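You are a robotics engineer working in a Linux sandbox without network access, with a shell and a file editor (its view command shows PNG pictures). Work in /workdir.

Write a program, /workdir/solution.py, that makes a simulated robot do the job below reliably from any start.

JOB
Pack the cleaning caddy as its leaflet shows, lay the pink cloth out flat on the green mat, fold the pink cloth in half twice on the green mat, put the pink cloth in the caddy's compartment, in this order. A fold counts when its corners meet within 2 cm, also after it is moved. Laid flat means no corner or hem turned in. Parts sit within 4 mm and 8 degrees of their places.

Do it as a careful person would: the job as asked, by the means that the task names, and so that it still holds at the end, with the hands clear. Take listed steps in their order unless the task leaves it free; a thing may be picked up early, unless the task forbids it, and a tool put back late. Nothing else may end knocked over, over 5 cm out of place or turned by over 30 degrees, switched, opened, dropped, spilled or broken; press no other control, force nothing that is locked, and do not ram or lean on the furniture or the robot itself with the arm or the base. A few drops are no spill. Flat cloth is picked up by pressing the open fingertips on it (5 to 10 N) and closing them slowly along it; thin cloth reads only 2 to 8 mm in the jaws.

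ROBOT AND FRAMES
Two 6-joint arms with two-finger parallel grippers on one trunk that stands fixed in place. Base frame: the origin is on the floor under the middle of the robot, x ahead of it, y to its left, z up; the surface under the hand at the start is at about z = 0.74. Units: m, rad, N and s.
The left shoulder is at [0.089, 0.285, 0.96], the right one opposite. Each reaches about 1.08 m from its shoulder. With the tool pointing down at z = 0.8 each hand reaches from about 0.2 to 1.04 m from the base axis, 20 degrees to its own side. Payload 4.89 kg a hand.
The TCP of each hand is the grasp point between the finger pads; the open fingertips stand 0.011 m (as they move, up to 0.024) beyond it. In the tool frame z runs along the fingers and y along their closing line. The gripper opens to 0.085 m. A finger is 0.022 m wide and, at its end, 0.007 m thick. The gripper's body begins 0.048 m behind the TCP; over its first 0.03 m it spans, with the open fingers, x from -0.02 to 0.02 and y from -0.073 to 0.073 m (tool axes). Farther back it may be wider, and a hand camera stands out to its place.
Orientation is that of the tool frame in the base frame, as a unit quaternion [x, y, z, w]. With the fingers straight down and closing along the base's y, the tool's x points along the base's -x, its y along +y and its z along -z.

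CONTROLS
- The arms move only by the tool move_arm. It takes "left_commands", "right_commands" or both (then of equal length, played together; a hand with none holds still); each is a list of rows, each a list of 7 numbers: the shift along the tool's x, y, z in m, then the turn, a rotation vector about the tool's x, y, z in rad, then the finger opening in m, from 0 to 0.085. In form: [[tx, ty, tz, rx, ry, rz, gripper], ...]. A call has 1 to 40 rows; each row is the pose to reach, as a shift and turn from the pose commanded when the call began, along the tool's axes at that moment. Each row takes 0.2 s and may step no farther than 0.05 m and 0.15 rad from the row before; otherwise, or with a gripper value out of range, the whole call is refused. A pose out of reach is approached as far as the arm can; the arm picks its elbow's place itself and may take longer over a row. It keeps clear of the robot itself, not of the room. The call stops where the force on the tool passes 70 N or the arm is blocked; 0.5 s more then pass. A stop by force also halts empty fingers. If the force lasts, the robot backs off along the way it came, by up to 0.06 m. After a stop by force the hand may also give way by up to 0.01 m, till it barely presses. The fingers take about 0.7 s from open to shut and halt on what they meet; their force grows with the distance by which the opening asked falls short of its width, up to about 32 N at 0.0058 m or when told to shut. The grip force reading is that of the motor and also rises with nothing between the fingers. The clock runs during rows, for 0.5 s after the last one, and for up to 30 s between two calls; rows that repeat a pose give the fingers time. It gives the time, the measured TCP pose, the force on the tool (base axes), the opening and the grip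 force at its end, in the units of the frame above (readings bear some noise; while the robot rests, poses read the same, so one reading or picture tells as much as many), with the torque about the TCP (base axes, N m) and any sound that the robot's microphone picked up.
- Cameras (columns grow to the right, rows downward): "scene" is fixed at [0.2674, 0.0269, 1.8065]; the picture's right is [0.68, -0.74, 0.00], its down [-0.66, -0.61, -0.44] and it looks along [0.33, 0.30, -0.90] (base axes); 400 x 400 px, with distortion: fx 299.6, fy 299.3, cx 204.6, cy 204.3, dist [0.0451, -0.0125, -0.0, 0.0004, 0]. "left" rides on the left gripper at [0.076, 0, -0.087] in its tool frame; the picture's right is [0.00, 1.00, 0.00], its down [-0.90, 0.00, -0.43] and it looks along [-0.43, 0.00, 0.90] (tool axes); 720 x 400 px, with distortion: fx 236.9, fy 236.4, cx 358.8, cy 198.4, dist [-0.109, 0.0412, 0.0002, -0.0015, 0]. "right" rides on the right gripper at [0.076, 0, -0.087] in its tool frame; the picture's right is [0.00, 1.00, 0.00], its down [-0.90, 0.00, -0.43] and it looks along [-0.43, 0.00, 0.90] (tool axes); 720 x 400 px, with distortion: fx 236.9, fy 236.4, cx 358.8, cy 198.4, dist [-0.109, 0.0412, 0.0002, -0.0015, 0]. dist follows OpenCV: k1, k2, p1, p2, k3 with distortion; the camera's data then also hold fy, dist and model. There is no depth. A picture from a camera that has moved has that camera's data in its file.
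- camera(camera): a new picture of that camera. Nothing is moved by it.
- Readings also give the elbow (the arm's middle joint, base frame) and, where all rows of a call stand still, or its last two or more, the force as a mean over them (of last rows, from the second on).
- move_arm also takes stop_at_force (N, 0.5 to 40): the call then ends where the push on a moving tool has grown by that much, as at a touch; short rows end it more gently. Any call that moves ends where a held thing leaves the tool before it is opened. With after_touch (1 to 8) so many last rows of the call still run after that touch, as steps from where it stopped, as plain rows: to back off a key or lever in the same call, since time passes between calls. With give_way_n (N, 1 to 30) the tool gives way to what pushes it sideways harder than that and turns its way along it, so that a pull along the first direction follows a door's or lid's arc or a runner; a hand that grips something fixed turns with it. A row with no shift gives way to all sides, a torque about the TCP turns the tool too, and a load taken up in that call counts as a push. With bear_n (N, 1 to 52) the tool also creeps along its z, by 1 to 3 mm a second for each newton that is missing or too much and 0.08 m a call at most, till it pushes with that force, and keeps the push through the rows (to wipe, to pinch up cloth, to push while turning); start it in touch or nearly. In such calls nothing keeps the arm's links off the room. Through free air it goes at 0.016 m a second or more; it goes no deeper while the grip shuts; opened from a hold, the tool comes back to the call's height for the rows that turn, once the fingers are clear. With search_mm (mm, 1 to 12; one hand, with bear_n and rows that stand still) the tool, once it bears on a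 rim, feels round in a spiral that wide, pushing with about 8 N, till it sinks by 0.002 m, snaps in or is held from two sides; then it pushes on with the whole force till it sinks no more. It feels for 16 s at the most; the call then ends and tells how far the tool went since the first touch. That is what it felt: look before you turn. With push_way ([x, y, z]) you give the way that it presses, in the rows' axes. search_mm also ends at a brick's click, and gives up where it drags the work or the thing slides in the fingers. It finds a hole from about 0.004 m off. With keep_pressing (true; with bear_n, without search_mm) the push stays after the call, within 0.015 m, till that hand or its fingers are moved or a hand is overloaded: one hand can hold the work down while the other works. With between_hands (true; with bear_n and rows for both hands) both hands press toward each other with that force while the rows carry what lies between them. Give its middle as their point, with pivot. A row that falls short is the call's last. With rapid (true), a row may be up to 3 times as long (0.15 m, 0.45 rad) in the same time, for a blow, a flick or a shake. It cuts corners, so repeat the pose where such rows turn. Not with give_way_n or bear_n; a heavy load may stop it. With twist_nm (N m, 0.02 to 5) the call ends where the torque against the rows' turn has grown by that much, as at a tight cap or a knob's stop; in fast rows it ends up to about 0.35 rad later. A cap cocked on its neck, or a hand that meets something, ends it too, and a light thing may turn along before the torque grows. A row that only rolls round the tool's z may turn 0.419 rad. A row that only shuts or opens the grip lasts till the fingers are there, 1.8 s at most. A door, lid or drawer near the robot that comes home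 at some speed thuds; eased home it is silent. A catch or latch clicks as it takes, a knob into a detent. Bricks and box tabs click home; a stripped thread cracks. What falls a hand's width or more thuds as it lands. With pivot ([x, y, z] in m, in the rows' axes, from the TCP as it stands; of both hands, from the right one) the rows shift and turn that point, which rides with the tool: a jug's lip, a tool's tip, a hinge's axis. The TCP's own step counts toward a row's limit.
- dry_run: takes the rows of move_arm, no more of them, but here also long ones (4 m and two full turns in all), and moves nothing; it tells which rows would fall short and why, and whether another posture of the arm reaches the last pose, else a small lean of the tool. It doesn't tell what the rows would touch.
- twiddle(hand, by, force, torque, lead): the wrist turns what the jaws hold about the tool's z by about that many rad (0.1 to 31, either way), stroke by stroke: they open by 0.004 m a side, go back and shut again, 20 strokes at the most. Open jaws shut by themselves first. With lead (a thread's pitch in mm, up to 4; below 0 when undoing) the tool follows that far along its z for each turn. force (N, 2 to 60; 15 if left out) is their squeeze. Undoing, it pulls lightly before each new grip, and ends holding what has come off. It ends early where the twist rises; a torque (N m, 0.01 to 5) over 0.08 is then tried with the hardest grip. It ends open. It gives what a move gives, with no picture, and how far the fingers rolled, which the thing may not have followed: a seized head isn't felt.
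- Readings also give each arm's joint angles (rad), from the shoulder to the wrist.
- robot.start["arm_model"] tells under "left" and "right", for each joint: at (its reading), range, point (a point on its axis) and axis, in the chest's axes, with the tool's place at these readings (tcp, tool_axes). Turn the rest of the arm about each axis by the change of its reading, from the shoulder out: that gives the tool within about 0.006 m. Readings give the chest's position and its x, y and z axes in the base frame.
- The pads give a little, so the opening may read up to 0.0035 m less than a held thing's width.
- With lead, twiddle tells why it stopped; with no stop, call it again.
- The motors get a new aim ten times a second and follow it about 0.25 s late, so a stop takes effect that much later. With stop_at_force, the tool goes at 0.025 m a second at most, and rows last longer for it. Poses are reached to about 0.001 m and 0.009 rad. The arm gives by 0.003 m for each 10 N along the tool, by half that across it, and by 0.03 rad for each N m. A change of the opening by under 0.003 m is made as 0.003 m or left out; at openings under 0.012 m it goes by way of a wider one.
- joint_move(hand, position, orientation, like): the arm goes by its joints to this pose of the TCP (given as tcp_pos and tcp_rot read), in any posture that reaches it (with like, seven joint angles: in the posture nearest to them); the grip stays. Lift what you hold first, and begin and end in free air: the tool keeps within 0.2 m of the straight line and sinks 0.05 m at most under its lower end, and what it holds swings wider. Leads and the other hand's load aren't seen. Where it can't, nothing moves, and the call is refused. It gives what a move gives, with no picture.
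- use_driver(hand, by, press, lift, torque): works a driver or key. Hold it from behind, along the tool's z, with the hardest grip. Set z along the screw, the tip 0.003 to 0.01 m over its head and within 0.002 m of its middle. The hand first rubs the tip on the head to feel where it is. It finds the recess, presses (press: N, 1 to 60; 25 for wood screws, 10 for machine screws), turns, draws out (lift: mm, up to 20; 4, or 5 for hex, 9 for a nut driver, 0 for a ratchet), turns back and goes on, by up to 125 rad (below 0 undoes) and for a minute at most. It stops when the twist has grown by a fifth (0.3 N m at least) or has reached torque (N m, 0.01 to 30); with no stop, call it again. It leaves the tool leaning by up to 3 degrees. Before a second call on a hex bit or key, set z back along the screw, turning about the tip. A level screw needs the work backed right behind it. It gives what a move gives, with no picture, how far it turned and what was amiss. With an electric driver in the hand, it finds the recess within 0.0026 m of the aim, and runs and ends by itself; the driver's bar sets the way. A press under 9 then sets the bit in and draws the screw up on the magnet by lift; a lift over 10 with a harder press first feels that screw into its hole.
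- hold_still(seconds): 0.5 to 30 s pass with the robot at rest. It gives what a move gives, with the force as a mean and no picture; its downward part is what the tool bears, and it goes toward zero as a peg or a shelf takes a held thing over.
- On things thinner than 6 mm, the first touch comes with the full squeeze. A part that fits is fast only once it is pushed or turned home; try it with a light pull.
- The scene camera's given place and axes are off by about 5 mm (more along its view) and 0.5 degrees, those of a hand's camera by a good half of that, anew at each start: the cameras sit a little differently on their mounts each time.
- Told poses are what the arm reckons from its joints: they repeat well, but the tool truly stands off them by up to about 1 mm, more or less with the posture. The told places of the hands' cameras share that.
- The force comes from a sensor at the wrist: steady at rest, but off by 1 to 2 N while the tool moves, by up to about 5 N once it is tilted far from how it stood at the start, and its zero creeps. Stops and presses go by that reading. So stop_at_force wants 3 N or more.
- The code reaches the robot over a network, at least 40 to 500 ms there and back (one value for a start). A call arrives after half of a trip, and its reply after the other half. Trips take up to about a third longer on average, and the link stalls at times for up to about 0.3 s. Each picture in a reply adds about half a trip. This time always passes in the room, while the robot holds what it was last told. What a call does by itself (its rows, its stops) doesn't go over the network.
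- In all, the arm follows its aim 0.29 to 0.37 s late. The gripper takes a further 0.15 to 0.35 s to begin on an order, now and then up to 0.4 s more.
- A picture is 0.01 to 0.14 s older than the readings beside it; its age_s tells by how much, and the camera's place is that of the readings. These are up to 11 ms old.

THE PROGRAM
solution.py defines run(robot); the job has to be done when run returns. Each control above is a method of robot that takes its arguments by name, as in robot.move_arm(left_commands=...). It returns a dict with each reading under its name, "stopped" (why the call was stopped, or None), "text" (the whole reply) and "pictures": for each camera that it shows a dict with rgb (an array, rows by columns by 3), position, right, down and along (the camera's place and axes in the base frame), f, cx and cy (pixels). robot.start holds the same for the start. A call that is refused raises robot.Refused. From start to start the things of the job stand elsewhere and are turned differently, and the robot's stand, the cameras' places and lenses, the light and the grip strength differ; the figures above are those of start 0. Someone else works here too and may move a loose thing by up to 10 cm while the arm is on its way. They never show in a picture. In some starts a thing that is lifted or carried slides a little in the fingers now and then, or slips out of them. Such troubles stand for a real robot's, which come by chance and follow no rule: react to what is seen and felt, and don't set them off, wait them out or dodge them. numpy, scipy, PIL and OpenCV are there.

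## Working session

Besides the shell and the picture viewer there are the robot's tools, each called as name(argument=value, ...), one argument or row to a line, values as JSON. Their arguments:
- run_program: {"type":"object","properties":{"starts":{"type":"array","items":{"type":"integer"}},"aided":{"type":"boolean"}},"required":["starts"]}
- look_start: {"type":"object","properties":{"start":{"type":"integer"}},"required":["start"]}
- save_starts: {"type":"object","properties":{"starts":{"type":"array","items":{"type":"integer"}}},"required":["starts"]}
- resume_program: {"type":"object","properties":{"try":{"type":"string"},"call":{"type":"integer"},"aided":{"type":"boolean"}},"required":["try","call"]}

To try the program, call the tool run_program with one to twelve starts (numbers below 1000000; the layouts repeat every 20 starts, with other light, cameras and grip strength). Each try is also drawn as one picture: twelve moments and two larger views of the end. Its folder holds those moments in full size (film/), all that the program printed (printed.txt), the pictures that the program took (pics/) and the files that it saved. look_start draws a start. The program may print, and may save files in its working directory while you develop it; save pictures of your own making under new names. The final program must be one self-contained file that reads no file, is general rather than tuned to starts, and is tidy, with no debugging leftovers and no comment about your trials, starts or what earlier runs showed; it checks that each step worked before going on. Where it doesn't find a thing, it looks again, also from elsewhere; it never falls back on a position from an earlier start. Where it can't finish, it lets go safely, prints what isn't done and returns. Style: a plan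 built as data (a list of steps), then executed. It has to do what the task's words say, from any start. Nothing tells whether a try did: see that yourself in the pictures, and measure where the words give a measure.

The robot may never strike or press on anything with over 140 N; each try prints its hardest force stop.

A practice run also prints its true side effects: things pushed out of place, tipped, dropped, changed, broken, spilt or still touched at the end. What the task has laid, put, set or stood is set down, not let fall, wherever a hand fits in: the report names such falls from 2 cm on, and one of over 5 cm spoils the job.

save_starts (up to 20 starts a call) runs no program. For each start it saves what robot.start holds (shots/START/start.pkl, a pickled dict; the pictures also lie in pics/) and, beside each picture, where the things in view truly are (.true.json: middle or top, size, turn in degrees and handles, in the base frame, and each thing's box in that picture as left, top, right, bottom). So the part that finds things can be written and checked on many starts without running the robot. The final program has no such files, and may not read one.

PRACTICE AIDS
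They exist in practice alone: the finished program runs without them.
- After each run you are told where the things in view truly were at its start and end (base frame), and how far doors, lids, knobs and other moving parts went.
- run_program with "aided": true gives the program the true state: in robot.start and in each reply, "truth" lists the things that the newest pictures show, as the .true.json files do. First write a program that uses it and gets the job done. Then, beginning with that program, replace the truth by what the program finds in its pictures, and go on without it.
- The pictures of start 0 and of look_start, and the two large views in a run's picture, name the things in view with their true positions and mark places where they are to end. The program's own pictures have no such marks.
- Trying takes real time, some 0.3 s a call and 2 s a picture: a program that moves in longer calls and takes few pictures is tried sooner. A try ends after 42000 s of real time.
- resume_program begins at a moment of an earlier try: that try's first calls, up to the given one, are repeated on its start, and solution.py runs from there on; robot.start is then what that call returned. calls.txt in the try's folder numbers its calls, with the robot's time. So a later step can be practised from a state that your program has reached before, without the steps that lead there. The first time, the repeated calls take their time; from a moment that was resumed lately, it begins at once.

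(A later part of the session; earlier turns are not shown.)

```bash
cd /workdir/runs; for d in 02[2-9]* 03* 040*; do if grep -q -E "== (fold_again|fold the cloth in half again)" $d/log.txt 2>/dev/null; then echo "##### $d"; awk '/^== (fold_again|fold the cloth in half again)/{p=1;print;next} /^==/{p=0} p&&(/TRUE/||/PINCH/||/TROUBLE/)' $d/log.txt | cut -c1-200 | head -12; fi; done | head -150
```

```text
##### 022_start212
== fold_again
   PINCH left try 0 open 0.050 w 0.0036 corner 1 133mm
   TRUE pinched [[0.471, 0.265, 0.752], [0.441, 0.022, 0.741], [0.446, -0.001, 0.741], [0.447, 0.256, 0.745]] 01 245 23 257 03 27 12 24 02 267 13 234 open 0.44
   TRUE hang [[0.456, 0.04, 0.773], [0.442, 0.016, 0.804], [0.447, 0.019, 0.768], [0.447, 0.037, 0.772]] 01 42 23 18 03 10 12 36 02 23 13 39 open 0.08
   TRUE folded [[0.463, 0.08, 0.741], [0.439, 0.101, 0.741], [0.448, 0.068, 0.741], [0.44, 0.076, 0.742]] 01 32 23 11 03 23 12 34 02 19 13 25 open 0.27
   TRUE seen 13 [[0.463, 0.08, 0.741], [0.439, 0.101, 0.741], [0.448, 0.068, 0.741], [0.44, 0.076, 0.742]] 01 32 23 11 03 23 12 34 02 19 13 25 open 0.27
##### 022_start219
== fold_again
   PINCH left try 0 open 0.050 w 0.0036 corner 3 145mm
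   TRUE pinched [[0.53, -0.157, 0.741], [0.51, 0.115, 0.741], [0.51, 0.116, 0.752], [0.528, -0.155, 0.746]] 01 273 23 272 03 6 12 11 02 274 13 271 open 0.44
   TRUE hang [[0.559, -0.127, 0.746], [0.539, -0.11, 0.759], [0.523, -0.094, 0.769], [0.547, -0.142, 0.76]] 01 29 23 54 03 24 12 25 02 54 13 33 open 0.1
   TRUE folded [[0.57, -0.11, 0.746], [0.554, -0.076, 0.749], [0.527, -0.067, 0.742], [0.551, -0.096, 0.751]] 01 38 23 39 03 24 12 29 02 61 13 20 open 0.28
   TRUE seen 13 [[0.57, -0.11, 0.746], [0.554, -0.076, 0.749], [0.527, -0.067, 0.742], [0.551, -0.096, 0.751]] 01 38 23 39 03 24 12 29 02 61 13 20 open 0.28
##### 023_start19
== fold_again
   PINCH left try 0 open 0.045 w 0.0051 corner 2 130mm
   PINCH right try 0 open 0.045 w 0.0038 corner 2 183mm
   TRUE pinched [[0.458, 0.011, 0.745], [0.455, 0.01, 0.741], [0.719, 0.009, 0.743], [0.72, 0.013, 0.745]] 01 5 23 5 03 262 12 264 02 261 13 265 open 0.46
   TRUE hang [[0.664, 0.032, 0.777], [0.671, 0.029, 0.77], [0.679, 0.028, 0.772], [0.693, 0.032, 0.773]] 01 10 23 15 03 29 12 8 02 16 13 22 open 0.07
   TRUE folded [[0.623, 0.036, 0.743], [0.639, 0.029, 0.743], [0.64, 0.03, 0.745], [0.639, 0.032, 0.748]] 01 17 23 4 03 17 12 2 02 18 13 6 open 0.26
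   TRUE seen 7 [[0.623, 0.036, 0.743], [0.639, 0.029, 0.743], [0.64, 0.03, 0.745], [0.639, 0.032, 0.748]] 01 17 23 4 03 17 12 2 02 18 13 6 open 0.26
   TRUE seen 8 [[0.623, 0.036, 0.743], [0.639, 0.029, 0.743], [0.64, 0.03, 0.745], [0.639, 0.032, 0.748]] 01 17 23 4 03 17 12 2 02 18 13 6 open 0.26
##### 024_start19
== fold_again
   PINCH left try 0 open 0.045 w 0.0038 corner 0 124mm
   PINCH right try 0 open 0.045 w 0.0038 corner 0 179mm
   TRUE pinched [[0.712, 0.013, 0.744], [0.72, 0.013, 0.746], [0.461, 0.012, 0.745], [0.453, 0.009, 0.742]] 01 8 23 9 03 259 12 259 02 251 13 267 open 0.45
   TRUE hang [[0.695, 0.024, 0.775], [0.696, 0.035, 0.789], [0.669, 0.028, 0.773], [0.684, 0.017, 0.765]] 01 18 23 20 03 16 12 32 02 26 13 32 open 0.09
   TRUE folded [[0.641, 0.026, 0.743], [0.635, 0.036, 0.747], [0.625, 0.029, 0.741], [0.638, 0.017, 0.741]] 01 12 23 18 03 10 12 14 02 16 13 20 open 0.27
   TRUE seen 4 [[0.641, 0.026, 0.743], [0.635, 0.036, 0.747], [0.625, 0.029, 0.741], [0.638, 0.017, 0.741]] 01 12 23 18 03 10 12 14 02 16 13 20 open 0.27
##### 026_start19
== fold_again
TROUBLE the middle of the cloth is out of reach
##### 027_start19
== fold_again
   PINCH left try 0 open 0.060 w 0.0112 corner 2 120mm
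   PINCH right try 0 open 0.060 w 0.0096 corner 0 173mm
   TRUE pinched [[0.71, 0.009, 0.743], [0.716, 0.009, 0.746], [0.469, 0.012, 0.745], [0.458, 0.008, 0.742]] 01 7 23 12 03 252 12 247 02 241 13 258 open 0.43
TROUBLE stopped in row 21 (left hand): the arm was blocked (forearm on something outside); the commanded pose is now the measured one
##### 032_start303
== fold the cloth in half again
   PINCH left try 0 open 0.045 w 0.0031 corner 1 126mm
   PINCH right try 0 open 0.045 w 0.0044 corner 1 181mm
   TRUE pinched [[0.458, 0.022, 0.741], [0.461, 0.022, 0.741], [0.722, 0.02, 0.741], [0.714, 0.021, 0.744]] 01 3 23 9 03 256 12 261 02 264 13 253 open 0.45
   TRUE lifted [[0.584, 0.02, 0.781], [0.564, -0.045, 0.741], [0.601, -0.042, 0.741], [0.602, 0.018, 0.777]] 01 79 23 70 03 19 12 37 02 76 13 82 open 0.09
   TRUE hang [[0.686, 0.052, 0.779], [0.666, -0.038, 0.741], [0.672, -0.025, 0.741], [0.72, 0.05, 0.789]] 01 100 23 101 03 35 12 14 02 87 13 114 open 0.12
   TRUE laid [[0.607, 0.059, 0.747], [0.663, -0.037, 0.741], [0.667, -0.019, 0.741], [0.622, 0.051, 0.742]] 01 111 23 83 03 18 12 18 02 99 13 97 open 0.31
   TRUE seen 10 [[0.607, 0.059, 0.748], [0.663, -0.036, 0.741], [0.667, -0.019, 0.741], [0.622, 0.051, 0.742]] 01 110 23 83 03 18 12 17 02 99 13 96 open 0.31
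TROUBLE the fold is not neat
##### 032_start308
== fold the cloth in half again
   PINCH left try 0 open 0.045 w 0.0043 corner 1 128mm
   PINCH right try 0 open 0.045 w 0.0024 corner 1 181mm
   TRUE pinched [[0.821, 0.116, 0.748], [0.562, 0.113, 0.752], [0.555, 0.112, 0.741], [0.82, 0.114, 0.743]] 01 259 23 265 03 5 12 13 02 266 13 258 open 0.46
   TRUE lifted [[0.715, 0.11, 0.779], [0.672, 0.107, 0.775], [0.679, 0.112, 0.769], [0.708, 0.11, 0.771]] 01 43 23 29 03 11 12 10 02 37 13 36 open 0.12
   TRUE hang [[0.816, 0.147, 0.792], [0.788, 0.153, 0.776], [0.799, 0.155, 0.774], [0.808, 0.141, 0.776]] 01 33 23 17 03 19 12 11 02 26 13 23 open 0.09
   TRUE laid [[0.723, 0.15, 0.755], [0.714, 0.154, 0.741], [0.727, 0.154, 0.742], [0.731, 0.143, 0.75]] 01 17 23 14 03 12 12 13 02 14 13 22 open 0.25
   TRUE seen 16 [[0.724, 0.15, 0.755], [0.715, 0.154, 0.741], [0.728, 0.154, 0.742], [0.732, 0.143, 0.75]] 01 17 23 14 03 12 12 13 02 14 13 22 open 0.26
##### 035_start301
== fold_again
   PINCH left try 0 open 0.045 w 0.0072 corner 3 182mm
   PINCH right try 0 open 0.045 w 0.0032 corner 1 130mm
   TRUE pinched [[0.507, -0.025, 0.743], [0.769, -0.025, 0.749], [0.785, -0.017, 0.741], [0.506, -0.02, 0.743]] 01 262 23 279 03 5 12 20 02 278 13 263 open 0.45
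   TRUE lifted [[0.627, -0.02, 0.771], [0.645, -0.02, 0.774], [0.669, 0.048, 0.741], [0.568, 0.141, 0.741]] 01 18 23 137 03 174 12 79 02 85 13 181 open 0.14
   TRUE hang [[0.404, 0.086, 0.775], [0.412, 0.088, 0.778], [0.397, 0.212, 0.704], [0.389, 0.229, 0.709]] 01 9 23 19 03 158 12 145 02 145 13 159 open 0.13
   TRUE laid [[0.492, 0.078, 0.745], [0.491, 0.081, 0.741], [0.42, 0.196, 0.733], [0.428, 0.228, 0.725]] 01 5 23 34 03 164 12 135 02 139 13 161 open 0.38
   TRUE seen 3 [[0.493, 0.078, 0.746], [0.492, 0.081, 0.741], [0.42, 0.196, 0.733], [0.427, 0.229, 0.725]] 01 6 23 35 03 166 12 136 02 139 13 162 open 0.39
   TRUE seen 4 [[0.493, 0.078, 0.746], [0.492, 0.081, 0.741], [0.42, 0.196, 0.733], [0.427, 0.229, 0.725]] 01 6 23 35 03 166 12 136 02 139 13 162 open 0.39
   TRUE seen 5 [[0.493, 0.078, 0.746], [0.492, 0.081, 0.741], [0.42, 0.196, 0.733], [0.427, 0.229, 0.725]] 01 6 23 35 03 166 12 136 02 139 13 162 open 0.39
   TRUE seen 6 [[0.493, 0.078, 0.746], [0.492, 0.081, 0.741], [0.42, 0.196, 0.733], [0.427, 0.229, 0.725]] 01 6 23 35 03 166 12 136 02 139 13 162 open 0.39
TROUBLE the fold is not neat
##### 036_start301
== fold_again
   PINCH left try 0 open 0.066 w 0.0044 corner 3 175mm
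   PINCH right try 0 open 0.066 w 0.0044 corner 3 118mm
   TRUE pinched [[0.518, -0.027, 0.744], [0.757, -0.023, 0.748], [0.776, -0.011, 0.741], [0.52, -0.023, 0.742]] 01 239 23 256 03 5 12 24 02 259 13 237 open 0.41
   TRUE lifted [[0.625, -0.028, 0.787], [0.657, -0.019, 0.791], [0.641, 0.01, 0.759], [0.627, -0.021, 0.787]] 01 33 23 44 03 7 12 46 02 50 13 30 open 0.07
   TRUE hang [[0.388, 0.08, 0.793], [0.419, 0.089, 0.795], [0.406, 0.119, 0.764], [0.39, 0.089, 0.792]] 01 32 23 44 03 9 12 45 02 52 13 29 open 0.07
   TRUE laid [[0.504, 0.081, 0.746], [0.509, 0.087, 0.741], [0.48, 0.115, 0.741], [0.503, 0.086, 0.745]] 01 9 23 37 03 5 12 40 02 42 13 7 open 0.25
   TRUE seen 3 [[0.504, 0.081, 0.746], [0.509, 0.087, 0.741], [0.48, 0.115, 0.741], [0.503, 0.086, 0.745]] 01 9 23 37 03 5 12 40 02 42 13 7 open 0.27
TROUBLE the fold is not neat
##### 037_start301
== fold_again
   TRUE scooped [[0.745, -0.049, 0.767], [0.743, -0.041, 0.741], [0.471, -0.054, 0.741], [0.475, -0.055, 0.742]] 01 27 23 4 03 271 12 272 02 275 13 268 open 0.48
   TRUE lifted [[0.682, -0.049, 0.815], [0.683, -0.042, 0.79], [0.467, -0.054, 0.741], [0.471, -0.055, 0.742]] 01 26 23 4 03 223 12 222 02 227 13 218 open 0.39
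   TRUE laid [[0.481, -0.05, 0.776], [0.496, -0.042, 0.758], [0.467, -0.054, 0.741], [0.471, -0.055, 0.742]] 01 25 23 4 03 36 12 36 02 38 13 32 open 0.26
   TRUE opened [[0.471, -0.048, 0.767], [0.493, -0.04, 0.762], [0.466, -0.054, 0.741], [0.47, -0.055, 0.742]] 01 24 23 4 03 26 12 37 02 27 13 34 open 0.26
   TRUE seen 3 [[0.465, -0.051, 0.746], [0.488, -0.041, 0.756], [0.467, -0.054, 0.741], [0.47, -0.055, 0.742]] 01 27 23 3 03 8 12 29 02 6 13 27 open 0.27
##### 039_start412
== fold the cloth in half again
   TRUE worked [[0.641, -0.034, 0.741], [0.376, -0.035, 0.743], [0.374, -0.043, 0.749], [0.642, -0.038, 0.745]] 01 265 23 268 03 6 12 10 02 267 13 266 open 0.46
   TRUE lifted [[0.583, -0.034, 0.792], [0.376, -0.035, 0.743], [0.374, -0.043, 0.749], [0.583, -0.039, 0.796]] 01 213 23 214 03 6 12 10 02 214 13 214 open 0.36
   TRUE laid [[0.402, -0.034, 0.758], [0.374, -0.035, 0.744], [0.372, -0.042, 0.75], [0.399, -0.038, 0.762]] 01 31 23 30 03 6 12 9 02 32 13 31 open 0.24
   TRUE opened [[0.394, -0.031, 0.769], [0.373, -0.035, 0.741], [0.37, -0.041, 0.742], [0.388, -0.035, 0.772]] 01 35 23 35 03 8 12 7 02 37 13 34 open 0.24
   TRUE seen 14 [[0.381, -0.034, 0.764], [0.373, -0.035, 0.741], [0.37, -0.042, 0.745], [0.379, -0.039, 0.763]] 01 24 23 20 03 5 12 9 02 23 13 23 open 0.24
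##### 039_start414
== fold the cloth in half again
   TRUE worked [[0.38, -0.038, 0.744], [0.378, -0.035, 0.742], [0.645, -0.035, 0.741], [0.648, -0.028, 0.759]] 01 4 23 20 03 269 12 267 02 265 13 271 open 0.46
   TRUE lifted [[0.378, -0.038, 0.744], [0.377, -0.035, 0.742], [0.588, -0.036, 0.792], [0.587, -0.028, 0.81]] 01 4 23 20 03 219 12 217 02 215 13 221 open 0.37
   TRUE laid [[0.374, -0.038, 0.744], [0.373, -0.034, 0.742], [0.406, -0.036, 0.76], [0.395, -0.029, 0.775]] 01 5 23 20 03 39 12 38 02 36 13 40 open 0.26
   TRUE opened [[0.374, -0.038, 0.743], [0.373, -0.035, 0.742], [0.405, -0.033, 0.769], [0.379, -0.031, 0.767]] 01 3 23 26 03 25 12 42 02 41 13 26 open 0.25
   TRUE seen 18 [[0.375, -0.039, 0.743], [0.373, -0.035, 0.741], [0.391, -0.037, 0.764], [0.371, -0.036, 0.743]] 01 5 23 29 03 5 12 29 02 26 13 3 open 0.25
##### 039_start415
== fold the cloth in half again
   TRUE worked [[0.479, -0.05, 0.756], [0.476, -0.047, 0.745], [0.745, -0.049, 0.741], [0.746, -0.047, 0.75]] 01 12 23 9 03 267 12 269 02 266 13 270 open 0.48
   TRUE lifted [[0.479, -0.049, 0.756], [0.476, -0.047, 0.745], [0.753, -0.019, 0.768], [0.684, -0.045, 0.792]] 01 12 23 78 03 208 12 279 02 276 13 213 open 0.41
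   TRUE laid [[0.477, -0.048, 0.758], [0.474, -0.047, 0.746], [0.537, -0.04, 0.783], [0.507, -0.046, 0.759]] 01 12 23 39 03 30 12 73 02 65 13 35 open 0.26
   TRUE opened [[0.473, -0.052, 0.746], [0.473, -0.048, 0.742], [0.53, -0.042, 0.776], [0.496, -0.036, 0.766]] 01 6 23 36 03 34 12 67 02 65 13 35 open 0.27
   TRUE seen 10 [[0.474, -0.053, 0.746], [0.473, -0.048, 0.742], [0.491, -0.051, 0.75], [0.484, -0.042, 0.755]] 01 6 23 12 03 17 12 20 02 18 13 18 open 0.27
##### 039_start416
== fold the cloth in half again
   TRUE worked [[0.517, -0.055, 0.747], [0.79, -0.046, 0.769], [0.789, -0.046, 0.752], [0.521, -0.051, 0.743]] 01 274 23 268 03 7 12 17 02 272 13 270 open 0.47
   TRUE lifted [[0.516, -0.055, 0.747], [0.728, -0.046, 0.819], [0.729, -0.047, 0.802], [0.52, -0.051, 0.743]] 01 224 23 217 03 7 12 17 02 220 13 222 open 0.38
   TRUE laid [[0.515, -0.054, 0.748], [0.527, -0.046, 0.779], [0.538, -0.047, 0.767], [0.519, -0.051, 0.742]] 01 34 23 32 03 8 12 16 02 31 13 38 open 0.26
   TRUE opened [[0.515, -0.055, 0.743], [0.515, -0.046, 0.769], [0.52, -0.043, 0.767], [0.519, -0.051, 0.741]] 01 28 23 27 03 6 12 6 02 27 13 29 open 0.26
   TRUE seen 16 [[0.515, -0.055, 0.745], [0.508, -0.05, 0.743], [0.515, -0.047, 0.749], [0.519, -0.051, 0.741]] 01 9 23 10 03 7 12 10 02 9 13 11 open 0.26
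##### 039_start418
== fold the cloth in half again
   TRUE worked [[0.377, -0.05, 0.742], [0.643, -0.042, 0.754], [0.644, -0.049, 0.767], [0.377, -0.052, 0.743]] 01 266 23 268 03 2 12 15 02 268 13 266 open 0.48
   TRUE lifted [[0.377, -0.05, 0.742], [0.584, -0.043, 0.804], [0.584, -0.049, 0.817], [0.376, -0.052, 0.744]] 01 216 23 220 03 3 12 14 02 220 13 217 open 0.4
   TRUE laid [[0.376, -0.05, 0.742], [0.397, -0.041, 0.768], [0.389, -0.047, 0.777], [0.375, -0.051, 0.744]] 01 35 23 36 03 2 12 13 02 37 13 34 open 0.27
   TRUE opened [[0.376, -0.05, 0.741], [0.393, -0.046, 0.757], [0.379, -0.047, 0.765], [0.375, -0.053, 0.743]] 01 24 23 23 03 4 12 16 02 24 13 24 open 0.27
   TRUE seen 15 [[0.376, -0.05, 0.741], [0.391, -0.048, 0.748], [0.373, -0.048, 0.749], [0.375, -0.053, 0.743]] 01 17 23 8 03 4 12 18 02 9 13 17 open 0.27
##### 039_start419
== fold the cloth in half again
   TRUE worked [[0.691, -0.043, 0.741], [0.427, -0.053, 0.741], [0.426, -0.056, 0.746], [0.692, -0.053, 0.745]] 01 264 23 266 03 11 12 6 02 265 13 265 open 0.48
   TRUE lifted [[0.632, -0.043, 0.791], [0.425, -0.054, 0.741], [0.424, -0.056, 0.747], [0.632, -0.053, 0.795]] 01 213 23 213 03 11 12 6 02 213 13 214 open 0.4
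   TRUE laid [[0.454, -0.042, 0.758], [0.424, -0.054, 0.741], [0.423, -0.057, 0.747], [0.449, -0.052, 0.762]] 01 37 23 30 03 12 12 7 02 36 13 33 open 0.25
   TRUE opened [[0.445, -0.042, 0.772], [0.423, -0.055, 0.741], [0.423, -0.057, 0.744], [0.441, -0.051, 0.773]] 01 40 23 35 03 10 12 4 02 39 13 37 open 0.26
   TRUE seen 18 [[0.43, -0.047, 0.759], [0.423, -0.055, 0.741], [0.423, -0.057, 0.744], [0.425, -0.054, 0.76]] 01 21 23 16 03 9 12 4 02 19 13 19 open 0.26
##### 039_start422
== fold the cloth in half again
   TRUE worked [[0.742, -0.039, 0.755], [0.743, -0.038, 0.768], [0.478, -0.053, 0.749], [0.478, -0.051, 0.741]] 01 13 23 8 03 265 12 266 02 264 13 267 open 0.48
   TRUE lifted [[0.682, -0.04, 0.806], [0.681, -0.038, 0.819], [0.477, -0.053, 0.748], [0.478, -0.051, 0.741]] 01 13 23 7 03 214 12 217 02 213 13 218 open 0.38
   TRUE laid [[0.495, -0.038, 0.77], [0.487, -0.036, 0.78], [0.474, -0.051, 0.748], [0.475, -0.049, 0.741]] 01 13 23 7 03 37 12 38 02 33 13 43 open 0.24
   TRUE opened [[0.485, -0.044, 0.765], [0.473, -0.039, 0.771], [0.474, -0.052, 0.743], [0.475, -0.05, 0.741]] 01 14 23 3 03 27 12 31 02 26 13 32 open 0.25
   TRUE seen 20 [[0.476, -0.042, 0.749], [0.467, -0.044, 0.744], [0.474, -0.051, 0.745], [0.475, -0.05, 0.741]] 01 10 23 4 03 11 12 10 02 10 13 10 open 0.26
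##### 040_start301
== fold_again
   TRUE worked [[0.744, -0.049, 0.769], [0.741, -0.041, 0.741], [0.472, -0.053, 0.741], [0.475, -0.055, 0.742]] 01 29 23 4 03 270 12 269 02 273 13 266 open 0.49
   TRUE lifted [[0.681, -0.05, 0.817], [0.681, -0.041, 0.788], [0.472, -0.053, 0.741], [0.475, -0.055, 0.742]] 01 30 23 4 03 219 12 215 02 222 13 212 open 0.41
   TRUE laid [[0.48, -0.054, 0.779], [0.497, -0.042, 0.758], [0.463, -0.051, 0.741], [0.465, -0.053, 0.742]] 01 30 23 3 03 40 12 39 02 42 13 37 open 0.26
   TRUE opened [[0.469, -0.049, 0.77], [0.495, -0.039, 0.756], [0.462, -0.051, 0.741], [0.465, -0.053, 0.742]] 01 31 23 4 03 29 12 38 02 30 13 36 open 0.26
   TRUE let go [[0.46, -0.054, 0.746], [0.492, -0.041, 0.754], [0.462, -0.051, 0.741], [0.465, -0.053, 0.742]] 01 35 23 4 03 6 12 34 02 6 13 32 open 0.26
   TRUE worked [[0.449, -0.057, 0.745], [0.466, -0.052, 0.744], [0.452, -0.055, 0.741], [0.454, -0.056, 0.742]] 01 18 23 2 03 6 12 15 02 5 13 13 open 0.26
   TRUE swept [[0.45, -0.06, 0.746], [0.47, -0.053, 0.755], [0.453, -0.057, 0.741], [0.455, -0.059, 0.742]] 01 23 23 3 03 6 12 22 02 7 13 21 open 0.26
   TRUE seen 11 [[0.45, -0.06, 0.746], [0.47, -0.053, 0.755], [0.453, -0.057, 0.741], [0.455, -0.059, 0.742]] 01 23 23 3 03 6 12 22 02 7 13 21 open 0.26
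```

```bash
cd /workdir/runs; cut -c1-210 037_start301/log.txt | head -90; ls -la --time-style=full-iso 037_start301 038_start301 | head -40; nproc
```

```text
   part [0.236]
#1 t=403.9 l[0.6412, 0.0307, 1.1132] F[0.2, 0.3, -0.1] w0.0852 r[0.4165, -0.3079, 1.0602] F[-0.8, 0.1, -0.3] w0.0848  (4s)
#2 pic left
   TRUE seen 1 [[0.821, -0.122, 0.741], [0.828, 0.173, 0.748], [0.533, 0.187, 0.741], [0.524, -0.107, 0.741]] 01 295 23 294 03 297 12 295 02 422 13 413 open 0.99
   flat? sides [0.295 0.296 0.297 0.294] stray 0.003 area 1.011 [0.003 0.    0.    0.003]
== fold_once
   drapes [(0.0004, 11), (0.0049, 6)]
#3 t=408.2 l[0.804, 0.0221, 0.7698] F[0.3, 0.8, 0.5] w0.0404 r[0.5463, 0.0357, 0.7697] F[-0.7, 0.4, 0.0] w0.0400  (8s)
#4 t=416.6 l[0.8044, 0.0224, 0.7654] F[-1.8, 0.1, 7.1] M[0.02, -0.1, 0.05] w0.0032 r[0.5464, 0.0357, 0.7665] F[-1.5, -0.3, 8.5] M[-0.05, -0.01, -0.02] w0.0029 bear_n=7  (75s)
   PINCH left try 0 open 0.040 w 0.0032 corner 0 131mm
   PINCH right try 0 open 0.040 w 0.0029 corner 3 130mm
   TRUE pinched [[0.821, -0.108, 0.741], [0.83, 0.155, 0.748], [0.532, 0.17, 0.741], [0.524, -0.093, 0.741]] 01 263 23 263 03 297 12 298 02 401 13 394 open 0.9
#5 t=420.7 l[0.7461, -0.1203, 0.9316] F[-0.5, 0.0, -0.7] w0.0023 r[0.4872, -0.12, 0.931] F[-0.8, 0.8, -0.9] w0.0029  (38s)
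   TRUE hang [[0.768, -0.137, 0.775], [0.765, -0.11, 0.776], [0.467, -0.106, 0.773], [0.474, -0.11, 0.775]] 01 27 23 8 03 295 12 298 02 303 13 291 open 0.11
#6 t=424.1 l[0.7457, 0.0923, 0.7756] F[-2.7, 1.2, 2.3] w0.0023 r[0.4862, 0.0926, 0.7763] F[-1.9, 0.7, -1.9] w0.0029  (30s)
   TRUE laid [[0.767, -0.052, 0.746], [0.765, -0.049, 0.741], [0.467, -0.051, 0.741], [0.47, -0.052, 0.742]] 01 6 23 3 03 297 12 298 02 300 13 295 open 0.48
#7 t=425.8 l[0.7458, 0.0922, 0.7755] F[-2.6, 1.0, 2.3] w0.0252 r[0.4863, 0.0925, 0.7764] F[-2.1, 0.8, -1.8] w0.0248  (13s)
#8 t=427.0 l[0.7456, 0.1256, 0.8367] F[-2.5, 0.5, 2.5] w0.0252 r[0.4855, 0.1251, 0.8375] F[-1.8, 1.1, -1.6] w0.0248  (6s)
   part [0.059]
#9 t=431.2 l[0.6155, -0.0476, 0.9223] F[0.9, -0.5, -0.4] w0.0852 r[0.4154, -0.3074, 1.0613] F[-0.3, 0.3, -0.5] w0.0852  (7s)
#10 pic left
   TRUE seen 2 [[0.767, -0.052, 0.746], [0.765, -0.049, 0.741], [0.467, -0.051, 0.741], [0.47, -0.052, 0.742]] 01 6 23 3 03 297 12 298 02 300 13 295 open 0.49
   folded? sides [0.1499 0.3046 0.1502 0.2993] stray 0.0029
== fold_again
   drapes -0.004142490548183442
   part [-0.004, -0.005, -0.067, -0.007, -0.008]
#11 t=436.1 l[0.7541, 0.0818, 0.7721] F[-0.8, 0.3, 0.7] w0.0400 r[0.7575, -0.0377, 0.7714] F[-0.5, 0.1, -0.6] w0.0396  (9s)
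#12 pic left
#13 pic right
#14 t=446.8 l[0.7415, 0.081, 0.7651] F[1.4, 1.2, 7.4] M[-0.12, -0.03, 0.04] w0.0060 r[0.7458, -0.0385, 0.7665] F[0.4, 1.0, 6.6] M[0.02, 0.04, -0.02] w0.0036 bear_n=7  (108s)
   TRUE scooped [[0.745, -0.049, 0.767], [0.743, -0.041, 0.741], [0.471, -0.054, 0.741], [0.475, -0.055, 0.742]] 01 27 23 4 03 271 12 272 02 275 13 268 open 0.48
#15 pic left
#16 pic right
#17 t=450.2 l[0.6802, 0.0826, 0.8164] F[-0.6, -0.7, -0.6] w0.0052 r[0.6828, -0.0387, 0.8148] F[-0.5, 1.3, -0.6] w0.0032  (28s)
   TRUE lifted [[0.682, -0.049, 0.815], [0.683, -0.042, 0.79], [0.467, -0.054, 0.741], [0.471, -0.055, 0.742]] 01 26 23 4 03 223 12 222 02 227 13 218 open 0.39
#18 pic left
#19 pic right
#20 t=455.4 l[0.4833, 0.0805, 0.7767] F[1.5, -1.2, 1.7] w0.0044 r[0.4817, -0.0393, 0.7768] F[-0.7, 1.3, 0.2] w0.0032  (42s)
   TRUE laid [[0.481, -0.05, 0.776], [0.496, -0.042, 0.758], [0.467, -0.054, 0.741], [0.471, -0.055, 0.742]] 01 25 23 4 03 36 12 36 02 38 13 32 open 0.26
#21 pic left
#22 pic right
#23 t=457.7 l[0.4834, 0.0806, 0.7767] F[1.7, -0.9, 1.6] w0.0356 r[0.4819, -0.0393, 0.7769] F[-0.7, 1.1, 0.2] w0.0352  (15s)
   TRUE opened [[0.471, -0.048, 0.767], [0.493, -0.04, 0.762], [0.466, -0.054, 0.741], [0.47, -0.055, 0.742]] 01 24 23 4 03 26 12 37 02 27 13 34 open 0.26
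#24 pic left
#25 pic right
#26 t=459.4 l[0.4834, 0.0806, 0.7767] F[1.5, -1.3, 1.8] w0.0356 r[0.4819, -0.0393, 0.7769] F[-0.8, 1.2, 0.1] w0.0352  (9s)
#27 t=461.5 l[0.4405, 0.0806, 0.8315] F[0.7, -1.3, 1.7] w0.0356 r[0.4401, -0.0383, 0.8326] F[-1.0, 0.6, -0.8] w0.0352  (10s)
   part [0.045]
#28 t=466.2 l[0.6026, 0.0216, 0.9232] F[-0.8, 1.2, 0.1] w0.0852 r[0.4149, -0.3079, 1.0608] F[-0.7, 0.3, -0.5] w0.0852  (8s)
#29 pic left
   TRUE seen 3 [[0.465, -0.051, 0.746], [0.488, -0.041, 0.756], [0.467, -0.054, 0.741], [0.47, -0.055, 0.742]] 01 27 23 3 03 8 12 29 02 6 13 27 open 0.27
   folded? sides [0.1487 0.1513 0.1493 0.1456] stray 0.0038
== stow
#30 t=470.0 l[0.5577, 0.3466, 1.101] F[0.1, -0.1, 0.5] w0.0852  (6s)
#31 pic left
   part [0.103]
#32 t=474.4 l[0.6007, 0.019, 0.9225] F[-0.5, 0.7, 0.2] w0.0852 r[0.4161, -0.3079, 1.0599] F[-0.5, 0.5, -0.3] w0.0852  (6s)
#33 pic left
   TRUE seen 4 [[0.465, -0.051, 0.746], [0.488, -0.041, 0.756], [0.467, -0.054, 0.741], [0.47, -0.055, 0.742]] 01 27 23 3 03 8 12 29 02 6 13 27 open 0.27
   folded? sides [0.1488 0.1524 0.1493 0.1457] stray 0.0046
#34 t=478.6 l[0.5959, 0.0765, 0.7669] F[-0.5, 0.0, 0.1] w0.0501 r[0.4156, -0.3078, 1.0601] F[-0.9, 0.0, -0.2] w0.0852  (12s)
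#35 t=482.9 l[0.5962, 0.0762, 0.7663] F[-1.8, 0.9, 7.5] M[-0.06, 0.02, -0.01] w0.0036 bear_n=7  (38s)
   PINCH left try 0 open 0.050 w 0.0036 corner 1 147mm
   TRUE pinched [[0.471, -0.04, 0.745], [0.496, -0.032, 0.754], [0.473, -0.043, 0.741], [0.476, -0.044, 0.742]] 01 28 23 3 03 7 12 29 02 5 13 26 open 0.22
#36 pic left
#37 t=484.9 l[0.5986, 0.0932, 0.8161] F[-0.6, 0.5, 0.0] w0.0036  (22s)
   TRUE drawn [[0.489, -0.028, 0.745], [0.513, -0.021, 0.754], [0.492, -0.032, 0.741], [0.495, -0.033, 0.742]] 01 27 23 3 03 8 12 27 02 6 13 25 open 0.21
#38 pic left
#39 t=488.9 l[0.645, 0.2943, 0.8251] F[-0.2, -0.1, 0.2] w0.0036  (51s)
   TRUE drawn [[0.585, 0.148, 0.745], [0.604, 0.161, 0.755], [0.588, 0.144, 0.741], [0.592, 0.145, 0.742]] 01 25 23 4 03 8 12 27 02 6 13 24 open 0.2
#40 pic left
#41 t=491.7 l[0.7224, 0.3836, 0.8092] F[-0.4, 0.0, 0.2] w0.0036  (34s)
   TRUE drawn [[0.622, 0.276, 0.783], [0.643, 0.288, 0.777], [0.625, 0.272, 0.782], [0.627, 0.272, 0.783]] 01 25 23 2 03 6 12 25 02 5 13 23 open 0.19
#42 pic left
#43 t=494.0 l[0.7691, 0.4289, 0.7819] F[-0.1, -0.1, 0.1] w0.0036  (24s)
   TRUE drawn [[0.646, 0.308, 0.75], [0.67, 0.316, 0.76], [0.647, 0.304, 0.746], [0.649, 0.304, 0.748]] 01 27 23 3 03 5 12 29 02 6 13 27 open 0.22
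#44 pic left
#45 t=495.8 l[0.7699, 0.4295, 0.7818] F[-0.4, 0.3, 0.7] w0.0304  (16s)
#46 t=497.1 l[0.7694, 0.4293, 0.8522] F[-0.5, 0.0, -0.2] w0.0304  (8s)
   part [0.03]
#47 t=499.6 l[0.7707, 0.3687, 0.9225] F[-0.8, 1.1, 0.2] w0.0852 r[0.4155, -0.308, 1.06] F[-0.3, 0.3, -0.4] w0.0852  (4s)
#48 pic left
   TRUE seen 5 [[0.646, 0.308, 0.751], [0.67, 0.317, 0.76], [0.648, 0.304, 0.746], [0.649, 0.304, 0.748]] 01 27 23 2 03 6 12 29 02 7 13 27 open 0.24
   folded? sides [0.1574 0.1531 0.1301 0.1389] stray 0.0108
   in caddy [0.08897108 0.08412641] [0.00857262 0.00663844]
037_start301:
total 10824
drwxr-xr-x   4 agent agent    4096 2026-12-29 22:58:59.665582954 +0000 .
drwxr-xr-x 102 agent agent    4096 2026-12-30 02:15:01.625054738 +0000 ..
-rw-r--r--   1 agent agent    4306 1970-01-01 00:00:00.000000000 +0000 calls.txt
-rw-r--r--   1 agent agent 4325179 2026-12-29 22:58:36.141584010 +0000 cloth.pkl
drwxr-xr-x   2 agent agent    4096 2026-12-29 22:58:59.657582954 +0000 film
-rw-r--r--   1 agent agent 5400842 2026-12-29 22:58:05.906887429 +0000 film.pkl
-rw-r--r--   1 agent agent  956646 1970-01-01 00:00:00.000000000 +0000 film.png
-rw-r--r--   1 agent agent    6749 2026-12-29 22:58:36.149584010 +0000 log.txt
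drwxr-xr-x   2 agent agent    4096 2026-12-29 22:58:35.866323981 +0000 pics
-rw-r--r--   1 agent agent      12 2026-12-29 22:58:36.149584010 +0000 printed.txt
-rw-r--r--   1 agent agent   41854 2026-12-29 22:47:02.968122753 +0000 snap_01.jpg
-rw-r--r--   1 agent agent   52327 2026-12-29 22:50:01.948071170 +0000 snap_02.jpg
-rw-r--r--   1 agent agent   50150 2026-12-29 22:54:28.652712091 +0000 snap_03.jpg
-rw-r--r--   1 agent agent   49171 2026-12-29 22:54:45.085253795 +0000 snap_04.jpg
-rw-r--r--   1 agent agent   55587 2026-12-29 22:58:36.134872125 +0000 snap_05.jpg
-rw-r--r--   1 agent agent   97691 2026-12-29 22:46:55.760048573 +0000 solution.py

038_start301:
total 9112
drwxr-xr-x   4 agent agent    4096 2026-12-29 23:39:16.577474413 +0000 .
drwxr-xr-x 102 agent agent    4096 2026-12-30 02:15:01.625054738 +0000 ..
-rw-r--r--   1 agent agent    4916 1970-01-01 00:00:00.000000000 +0000 calls.txt
-rw-r--r--   1 agent agent 6938581 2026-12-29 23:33:37.341489648 +0000 cloth.pkl
drwxr-xr-x   2 agent agent    4096 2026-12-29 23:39:16.561474414 +0000 film
-rw-r--r--   1 agent agent  720218 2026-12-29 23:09:10.505443319 +0000 film.pkl
-rw-r--r--   1 agent agent 1145816 1970-01-01 00:00:00.000000000 +0000 film.png
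-rw-r--r--   1 agent agent   13705 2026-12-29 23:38:43.337475906 +0000 log.txt
drwxr-xr-x   2 agent agent    4096 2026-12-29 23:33:37.050167678 +0000 pics
-rw-r--r--   1 agent agent      12 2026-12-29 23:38:43.337475906 +0000 printed.txt
-rw-r--r--   1 agent agent   51484 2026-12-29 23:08:29.180854950 +0000 snap_01.jpg
-rw-r--r--   1 agent agent   41528 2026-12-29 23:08:35.520397618 +0000 snap_02.jpg
-rw-r--r--   1 agent agent   50121 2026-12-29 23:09:21.883596246 +0000 snap_03.jpg
-rw-r--r--   1 agent agent   43136 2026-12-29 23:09:28.558280659 +0000 snap_04.jpg
-rw-r--r--   1 agent agent   44474 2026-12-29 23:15:03.422992999 +0000 snap_05.jpg
-rw-r--r--   1 agent agent   43898 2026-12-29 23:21:08.632297397 +0000 snap_06.jpg
-rw-r--r--   1 agent agent   44366 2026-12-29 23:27:23.446397573 +0000 snap_07.jpg
-rw-r--r--   1 agent agent   44349 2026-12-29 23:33:38.354582661 +0000 snap_08.jpg
-rw-r--r--   1 agent agent  100148 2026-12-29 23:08:19.436539989 +0000 solution.py
2
```

```bash
cd /workdir/dev; mkdir -p v9; cp a_core.py b_room.py c_sight.py d_items.py f_bench.py g_pack.py h_outline.py i_cloth.py j_fold.py k_plan.py z_debug.py v9/; cat ed.py; cat t27.py; cat off.py; cat h_outline.py
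```

```text
def sub(path, old, new):
    s=open(path).read(); assert s.count(old)==1,(path,old,s.count(old)); open(path,'w').write(s.replace(old,new))
def block(path, start, end, new):
    s=open(path).read(); i=s.index(start); j=s.index(end,i) if end else len(s); open(path,'w').write(s[:i]+new+s[j:])
import sys; sys.path.insert(0,'/workdir/dev')
import t15; from t15 import *
out=[]
t15.log=lambda *a: out.append(' '.join(str(x) for x in a)) if any(k in str(a[0]) for k in ('drapes','part')) else None
for n in ('show','note_pinch','film','note_hang'): setattr(t15,n,lambda *a:None)
class O:
    def __init__(s,mid,hx,hy,yaw=0):
        s.c=np.array(mid)+(np.array([[-1,-1],[1,-1],[1,1],[-1,1]])*[hx,hy])@np.array([heading(yaw),heading(yaw+np.pi/2)]); s.middle=np.array(mid); s.line=s.c
    def frame(s): return s.c,0.0
    def corners(s): return s.c
for ox,oy in [(0,0),(-.05,-.05),(0,.05),(.1,.1),(.1,.05),(.05,.05),(-.05,.1),(-.1,-.05),(0,-.05),(-.1,.1),(-.05,0),(-.1,.05)]:
    f=Fake([0.5,0.1,1.1]); bench=setup_at(f,ox,oy); out.clear()
    bench.find_caddy=lambda *a: None
    bench.cloth=O(bench.zone.middle,0.148,0.148,0.1)
    def see(bench,above=None,height=0.3,z=0,yaw=0.0):
        turn=down(yaw,-0.15); tcp=at(above,MAT_Z+height)-turn.apply(CAMERA)
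        part_hands(bench,{'left':[tip_pose(bench.rig,'left',tcp+turn.apply(UP)*tip_reach(OPEN),turn,OPEN)],'right':[aside(bench,'right')]})
        return O(above,0.148/bench.folds,0.074)
    t15.see_cloth=see
    oc=t15.carry
    def carry2(rig,ways,**k):
        g=leeway(bench,ways)
        if g<0.003: out.append('carry %.3f'%g)
        oc(rig,ways,**k)
    t15.carry=carry2
    for st in (fold_once,fold_again,stow):
        out.append('|'+st.__name__)
        try: st(bench)
        except Trouble as e: out.append('TROUBLE %s'%e)
    t15.carry=oc
    print((ox,oy),' '.join(o.strip() for o in out))
import sys,pickle,glob
def use(*names):
    g=sys._getframe(1).f_globals
    for n in names: exec(compile(open(f'/workdir/dev/{n}.py').read(),n,'exec'),g)
def notes(pat='runs/01[78]_start*'):
    for d in sorted(glob.glob('/workdir/'+pat)):
        N=pickle.load(open(d+'/notes.pkl','rb'))
        if len(N)>3: yield d.split('/')[-1],N


# ---------------------------------------------------------------- seeing the cloth

CLOTH = 0.294
DIAGONAL = 0.41
CLOTH_PAINT = (332, 20, 0.25)
Tip = namedtuple('Tip', 'xy out angle')


def cloth_mask(view, points):
    red, green = view.colour[..., 0], view.colour[..., 1]
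    near = cv2.dilate((view.paint(*CLOTH_PAINT) * view.clear > 0.5).astype(np.uint8), np.ones((5, 5)))
    return ndimage.binary_opening(view.sample((red - green) / (red + green) * near, points) > 0.12, iterations=2)


class Outline:
    """The cloth's outline at some height, as points 2 mm apart, counter-clockwise."""

    def __init__(self, view, grid, mask, z):
        line = ndimage.gaussian_filter1d(grid.outline(mask), 1.5, axis=0, mode='wrap')
        line = np.r_[line, line[:1]]
        run = np.r_[0, np.cumsum(np.linalg.norm(np.diff(line, axis=0), axis=1))]
        self.line = np.stack([np.interp(np.arange(0, run[-1], 0.002), run, column) for column in line.T], 1)
        moments = cv2.moments((1000 * self.line).astype(np.float32))
        self.area = moments['m00'] / 1e6
        self.middle = np.array([moments['m10'], moments['m01']]) / moments['m00'] / 1000
        beyond = self.line + 0.008 * np.array([unit(p - self.middle) for p in self.line])
        self.whole = view.sample(view.clear, np.c_[beyond, np.full(len(beyond), z)][None]).min() > 0.5

    def tips(self):
        """The outline's convex bends, and points along its plain stretches: where each points, and what angle it encloses."""
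        def step(count):
            return np.roll(self.line, -count, 0)

        def enclosed(ahead, behind):
            return np.arctan2(cross2(ahead, behind), (ahead * behind).sum(1)) % (2 * np.pi)

        bend = enclosed(step(10) - self.line, step(-10) - self.line)
        ahead, behind = step(19) - step(3), step(-19) - step(-3)
        angle = enclosed(ahead, behind)
        peaks = (bend == ndimage.minimum_filter1d(bend, 17, mode='wrap')) & (bend < np.radians(152)) & (angle < np.radians(155))
        plain = ~ndimage.maximum_filter1d(peaks, 29, mode='wrap') & (np.arange(len(peaks)) % 12 == 0) & (angle < np.radians(195))
        return [Tip(self.line[i], heading(angle_of(ahead[i]) + angle[i] / 2 + np.pi), angle[i]) for i in np.flatnonzero(peaks | plain)]

    def frame(self):
        """The corners of the four-sided figure that fits the outline, and how far the two stray from each other."""
        corners = cv2.boxPoints(cv2.minAreaRect((1000 * self.line).astype(np.float32))).astype(float) / 1000
        if cross2(corners[1] - corners[0], corners[2] - corners[1]) < 0:
            corners = corners[::-1]
        for _ in range(2):
            borders = np.linspace(corners, np.roll(corners, -1, 0), 60)
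            side = np.linalg.norm(self.line[:, None, None] - borders, axis=-1).min(1).argmin(1)
            if np.bincount(side, minlength=4).min() < 8:
                return corners, np.inf
            lines = [cv2.fitLine((1000 * self.line[side == k][3:-3]).astype(np.float32), cv2.DIST_HUBER, 0, 0.01, 0.01).reshape(2, 2)
                     for k in range(4)]
            corners = np.array([p + d * cross2(q - p, e) / (cross2(d, e) + 1e-9)
                                for (d, p), (e, q) in zip(lines[-1:] + lines, lines)], float) / 1000
        borders = np.linspace(corners, np.roll(corners, -1, 0), 100).reshape(-1, 2)
        gaps = np.linalg.norm(self.line[:, None] - borders, axis=-1)
        return corners, max(gaps.min(0).max(), gaps.min(1).max())

    def corners(self):
        """The outermost points toward the frame's corners."""
        frame, _ = self.frame()
        return self.line[np.argmax(self.line @ (frame - np.roll(frame, 2, 0)).T, axis=0)]

    def nearest(self, xy):
        return self.line[np.argmin(np.linalg.norm(self.line - xy, axis=1))]


def spot_cloth(view, z=MAT_Z + 0.003):
    grid = Grid(view.on_level(view.centre, z)[0], 0.42, 0.001)
    mask = cloth_mask(view, grid.points(z))
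    if mask.sum() * grid.cell ** 2 < 0.005:
        return None
    return Outline(view, grid, mask, z)


def free_width(view, front, left):
    """Where the free stretch of mat that begins at `left` ends on the right."""
    grid = Grid((front + 0.19, left - 0.38), np.array([0.17, 0.18]), 0.002)
    points = grid.points(MAT_Z)
    free = (view.sample(view.paint(146, 28, 0.13), points) > 0.5) | ndimage.binary_dilation(cloth_mask(view, points), iterations=8)
    taken = ndimage.binary_opening(~free & (view.sample(view.clear, points) > 0.9), iterations=2).any(0)
    return np.max(grid.xy[0, taken, 1], initial=grid.low[1])
```

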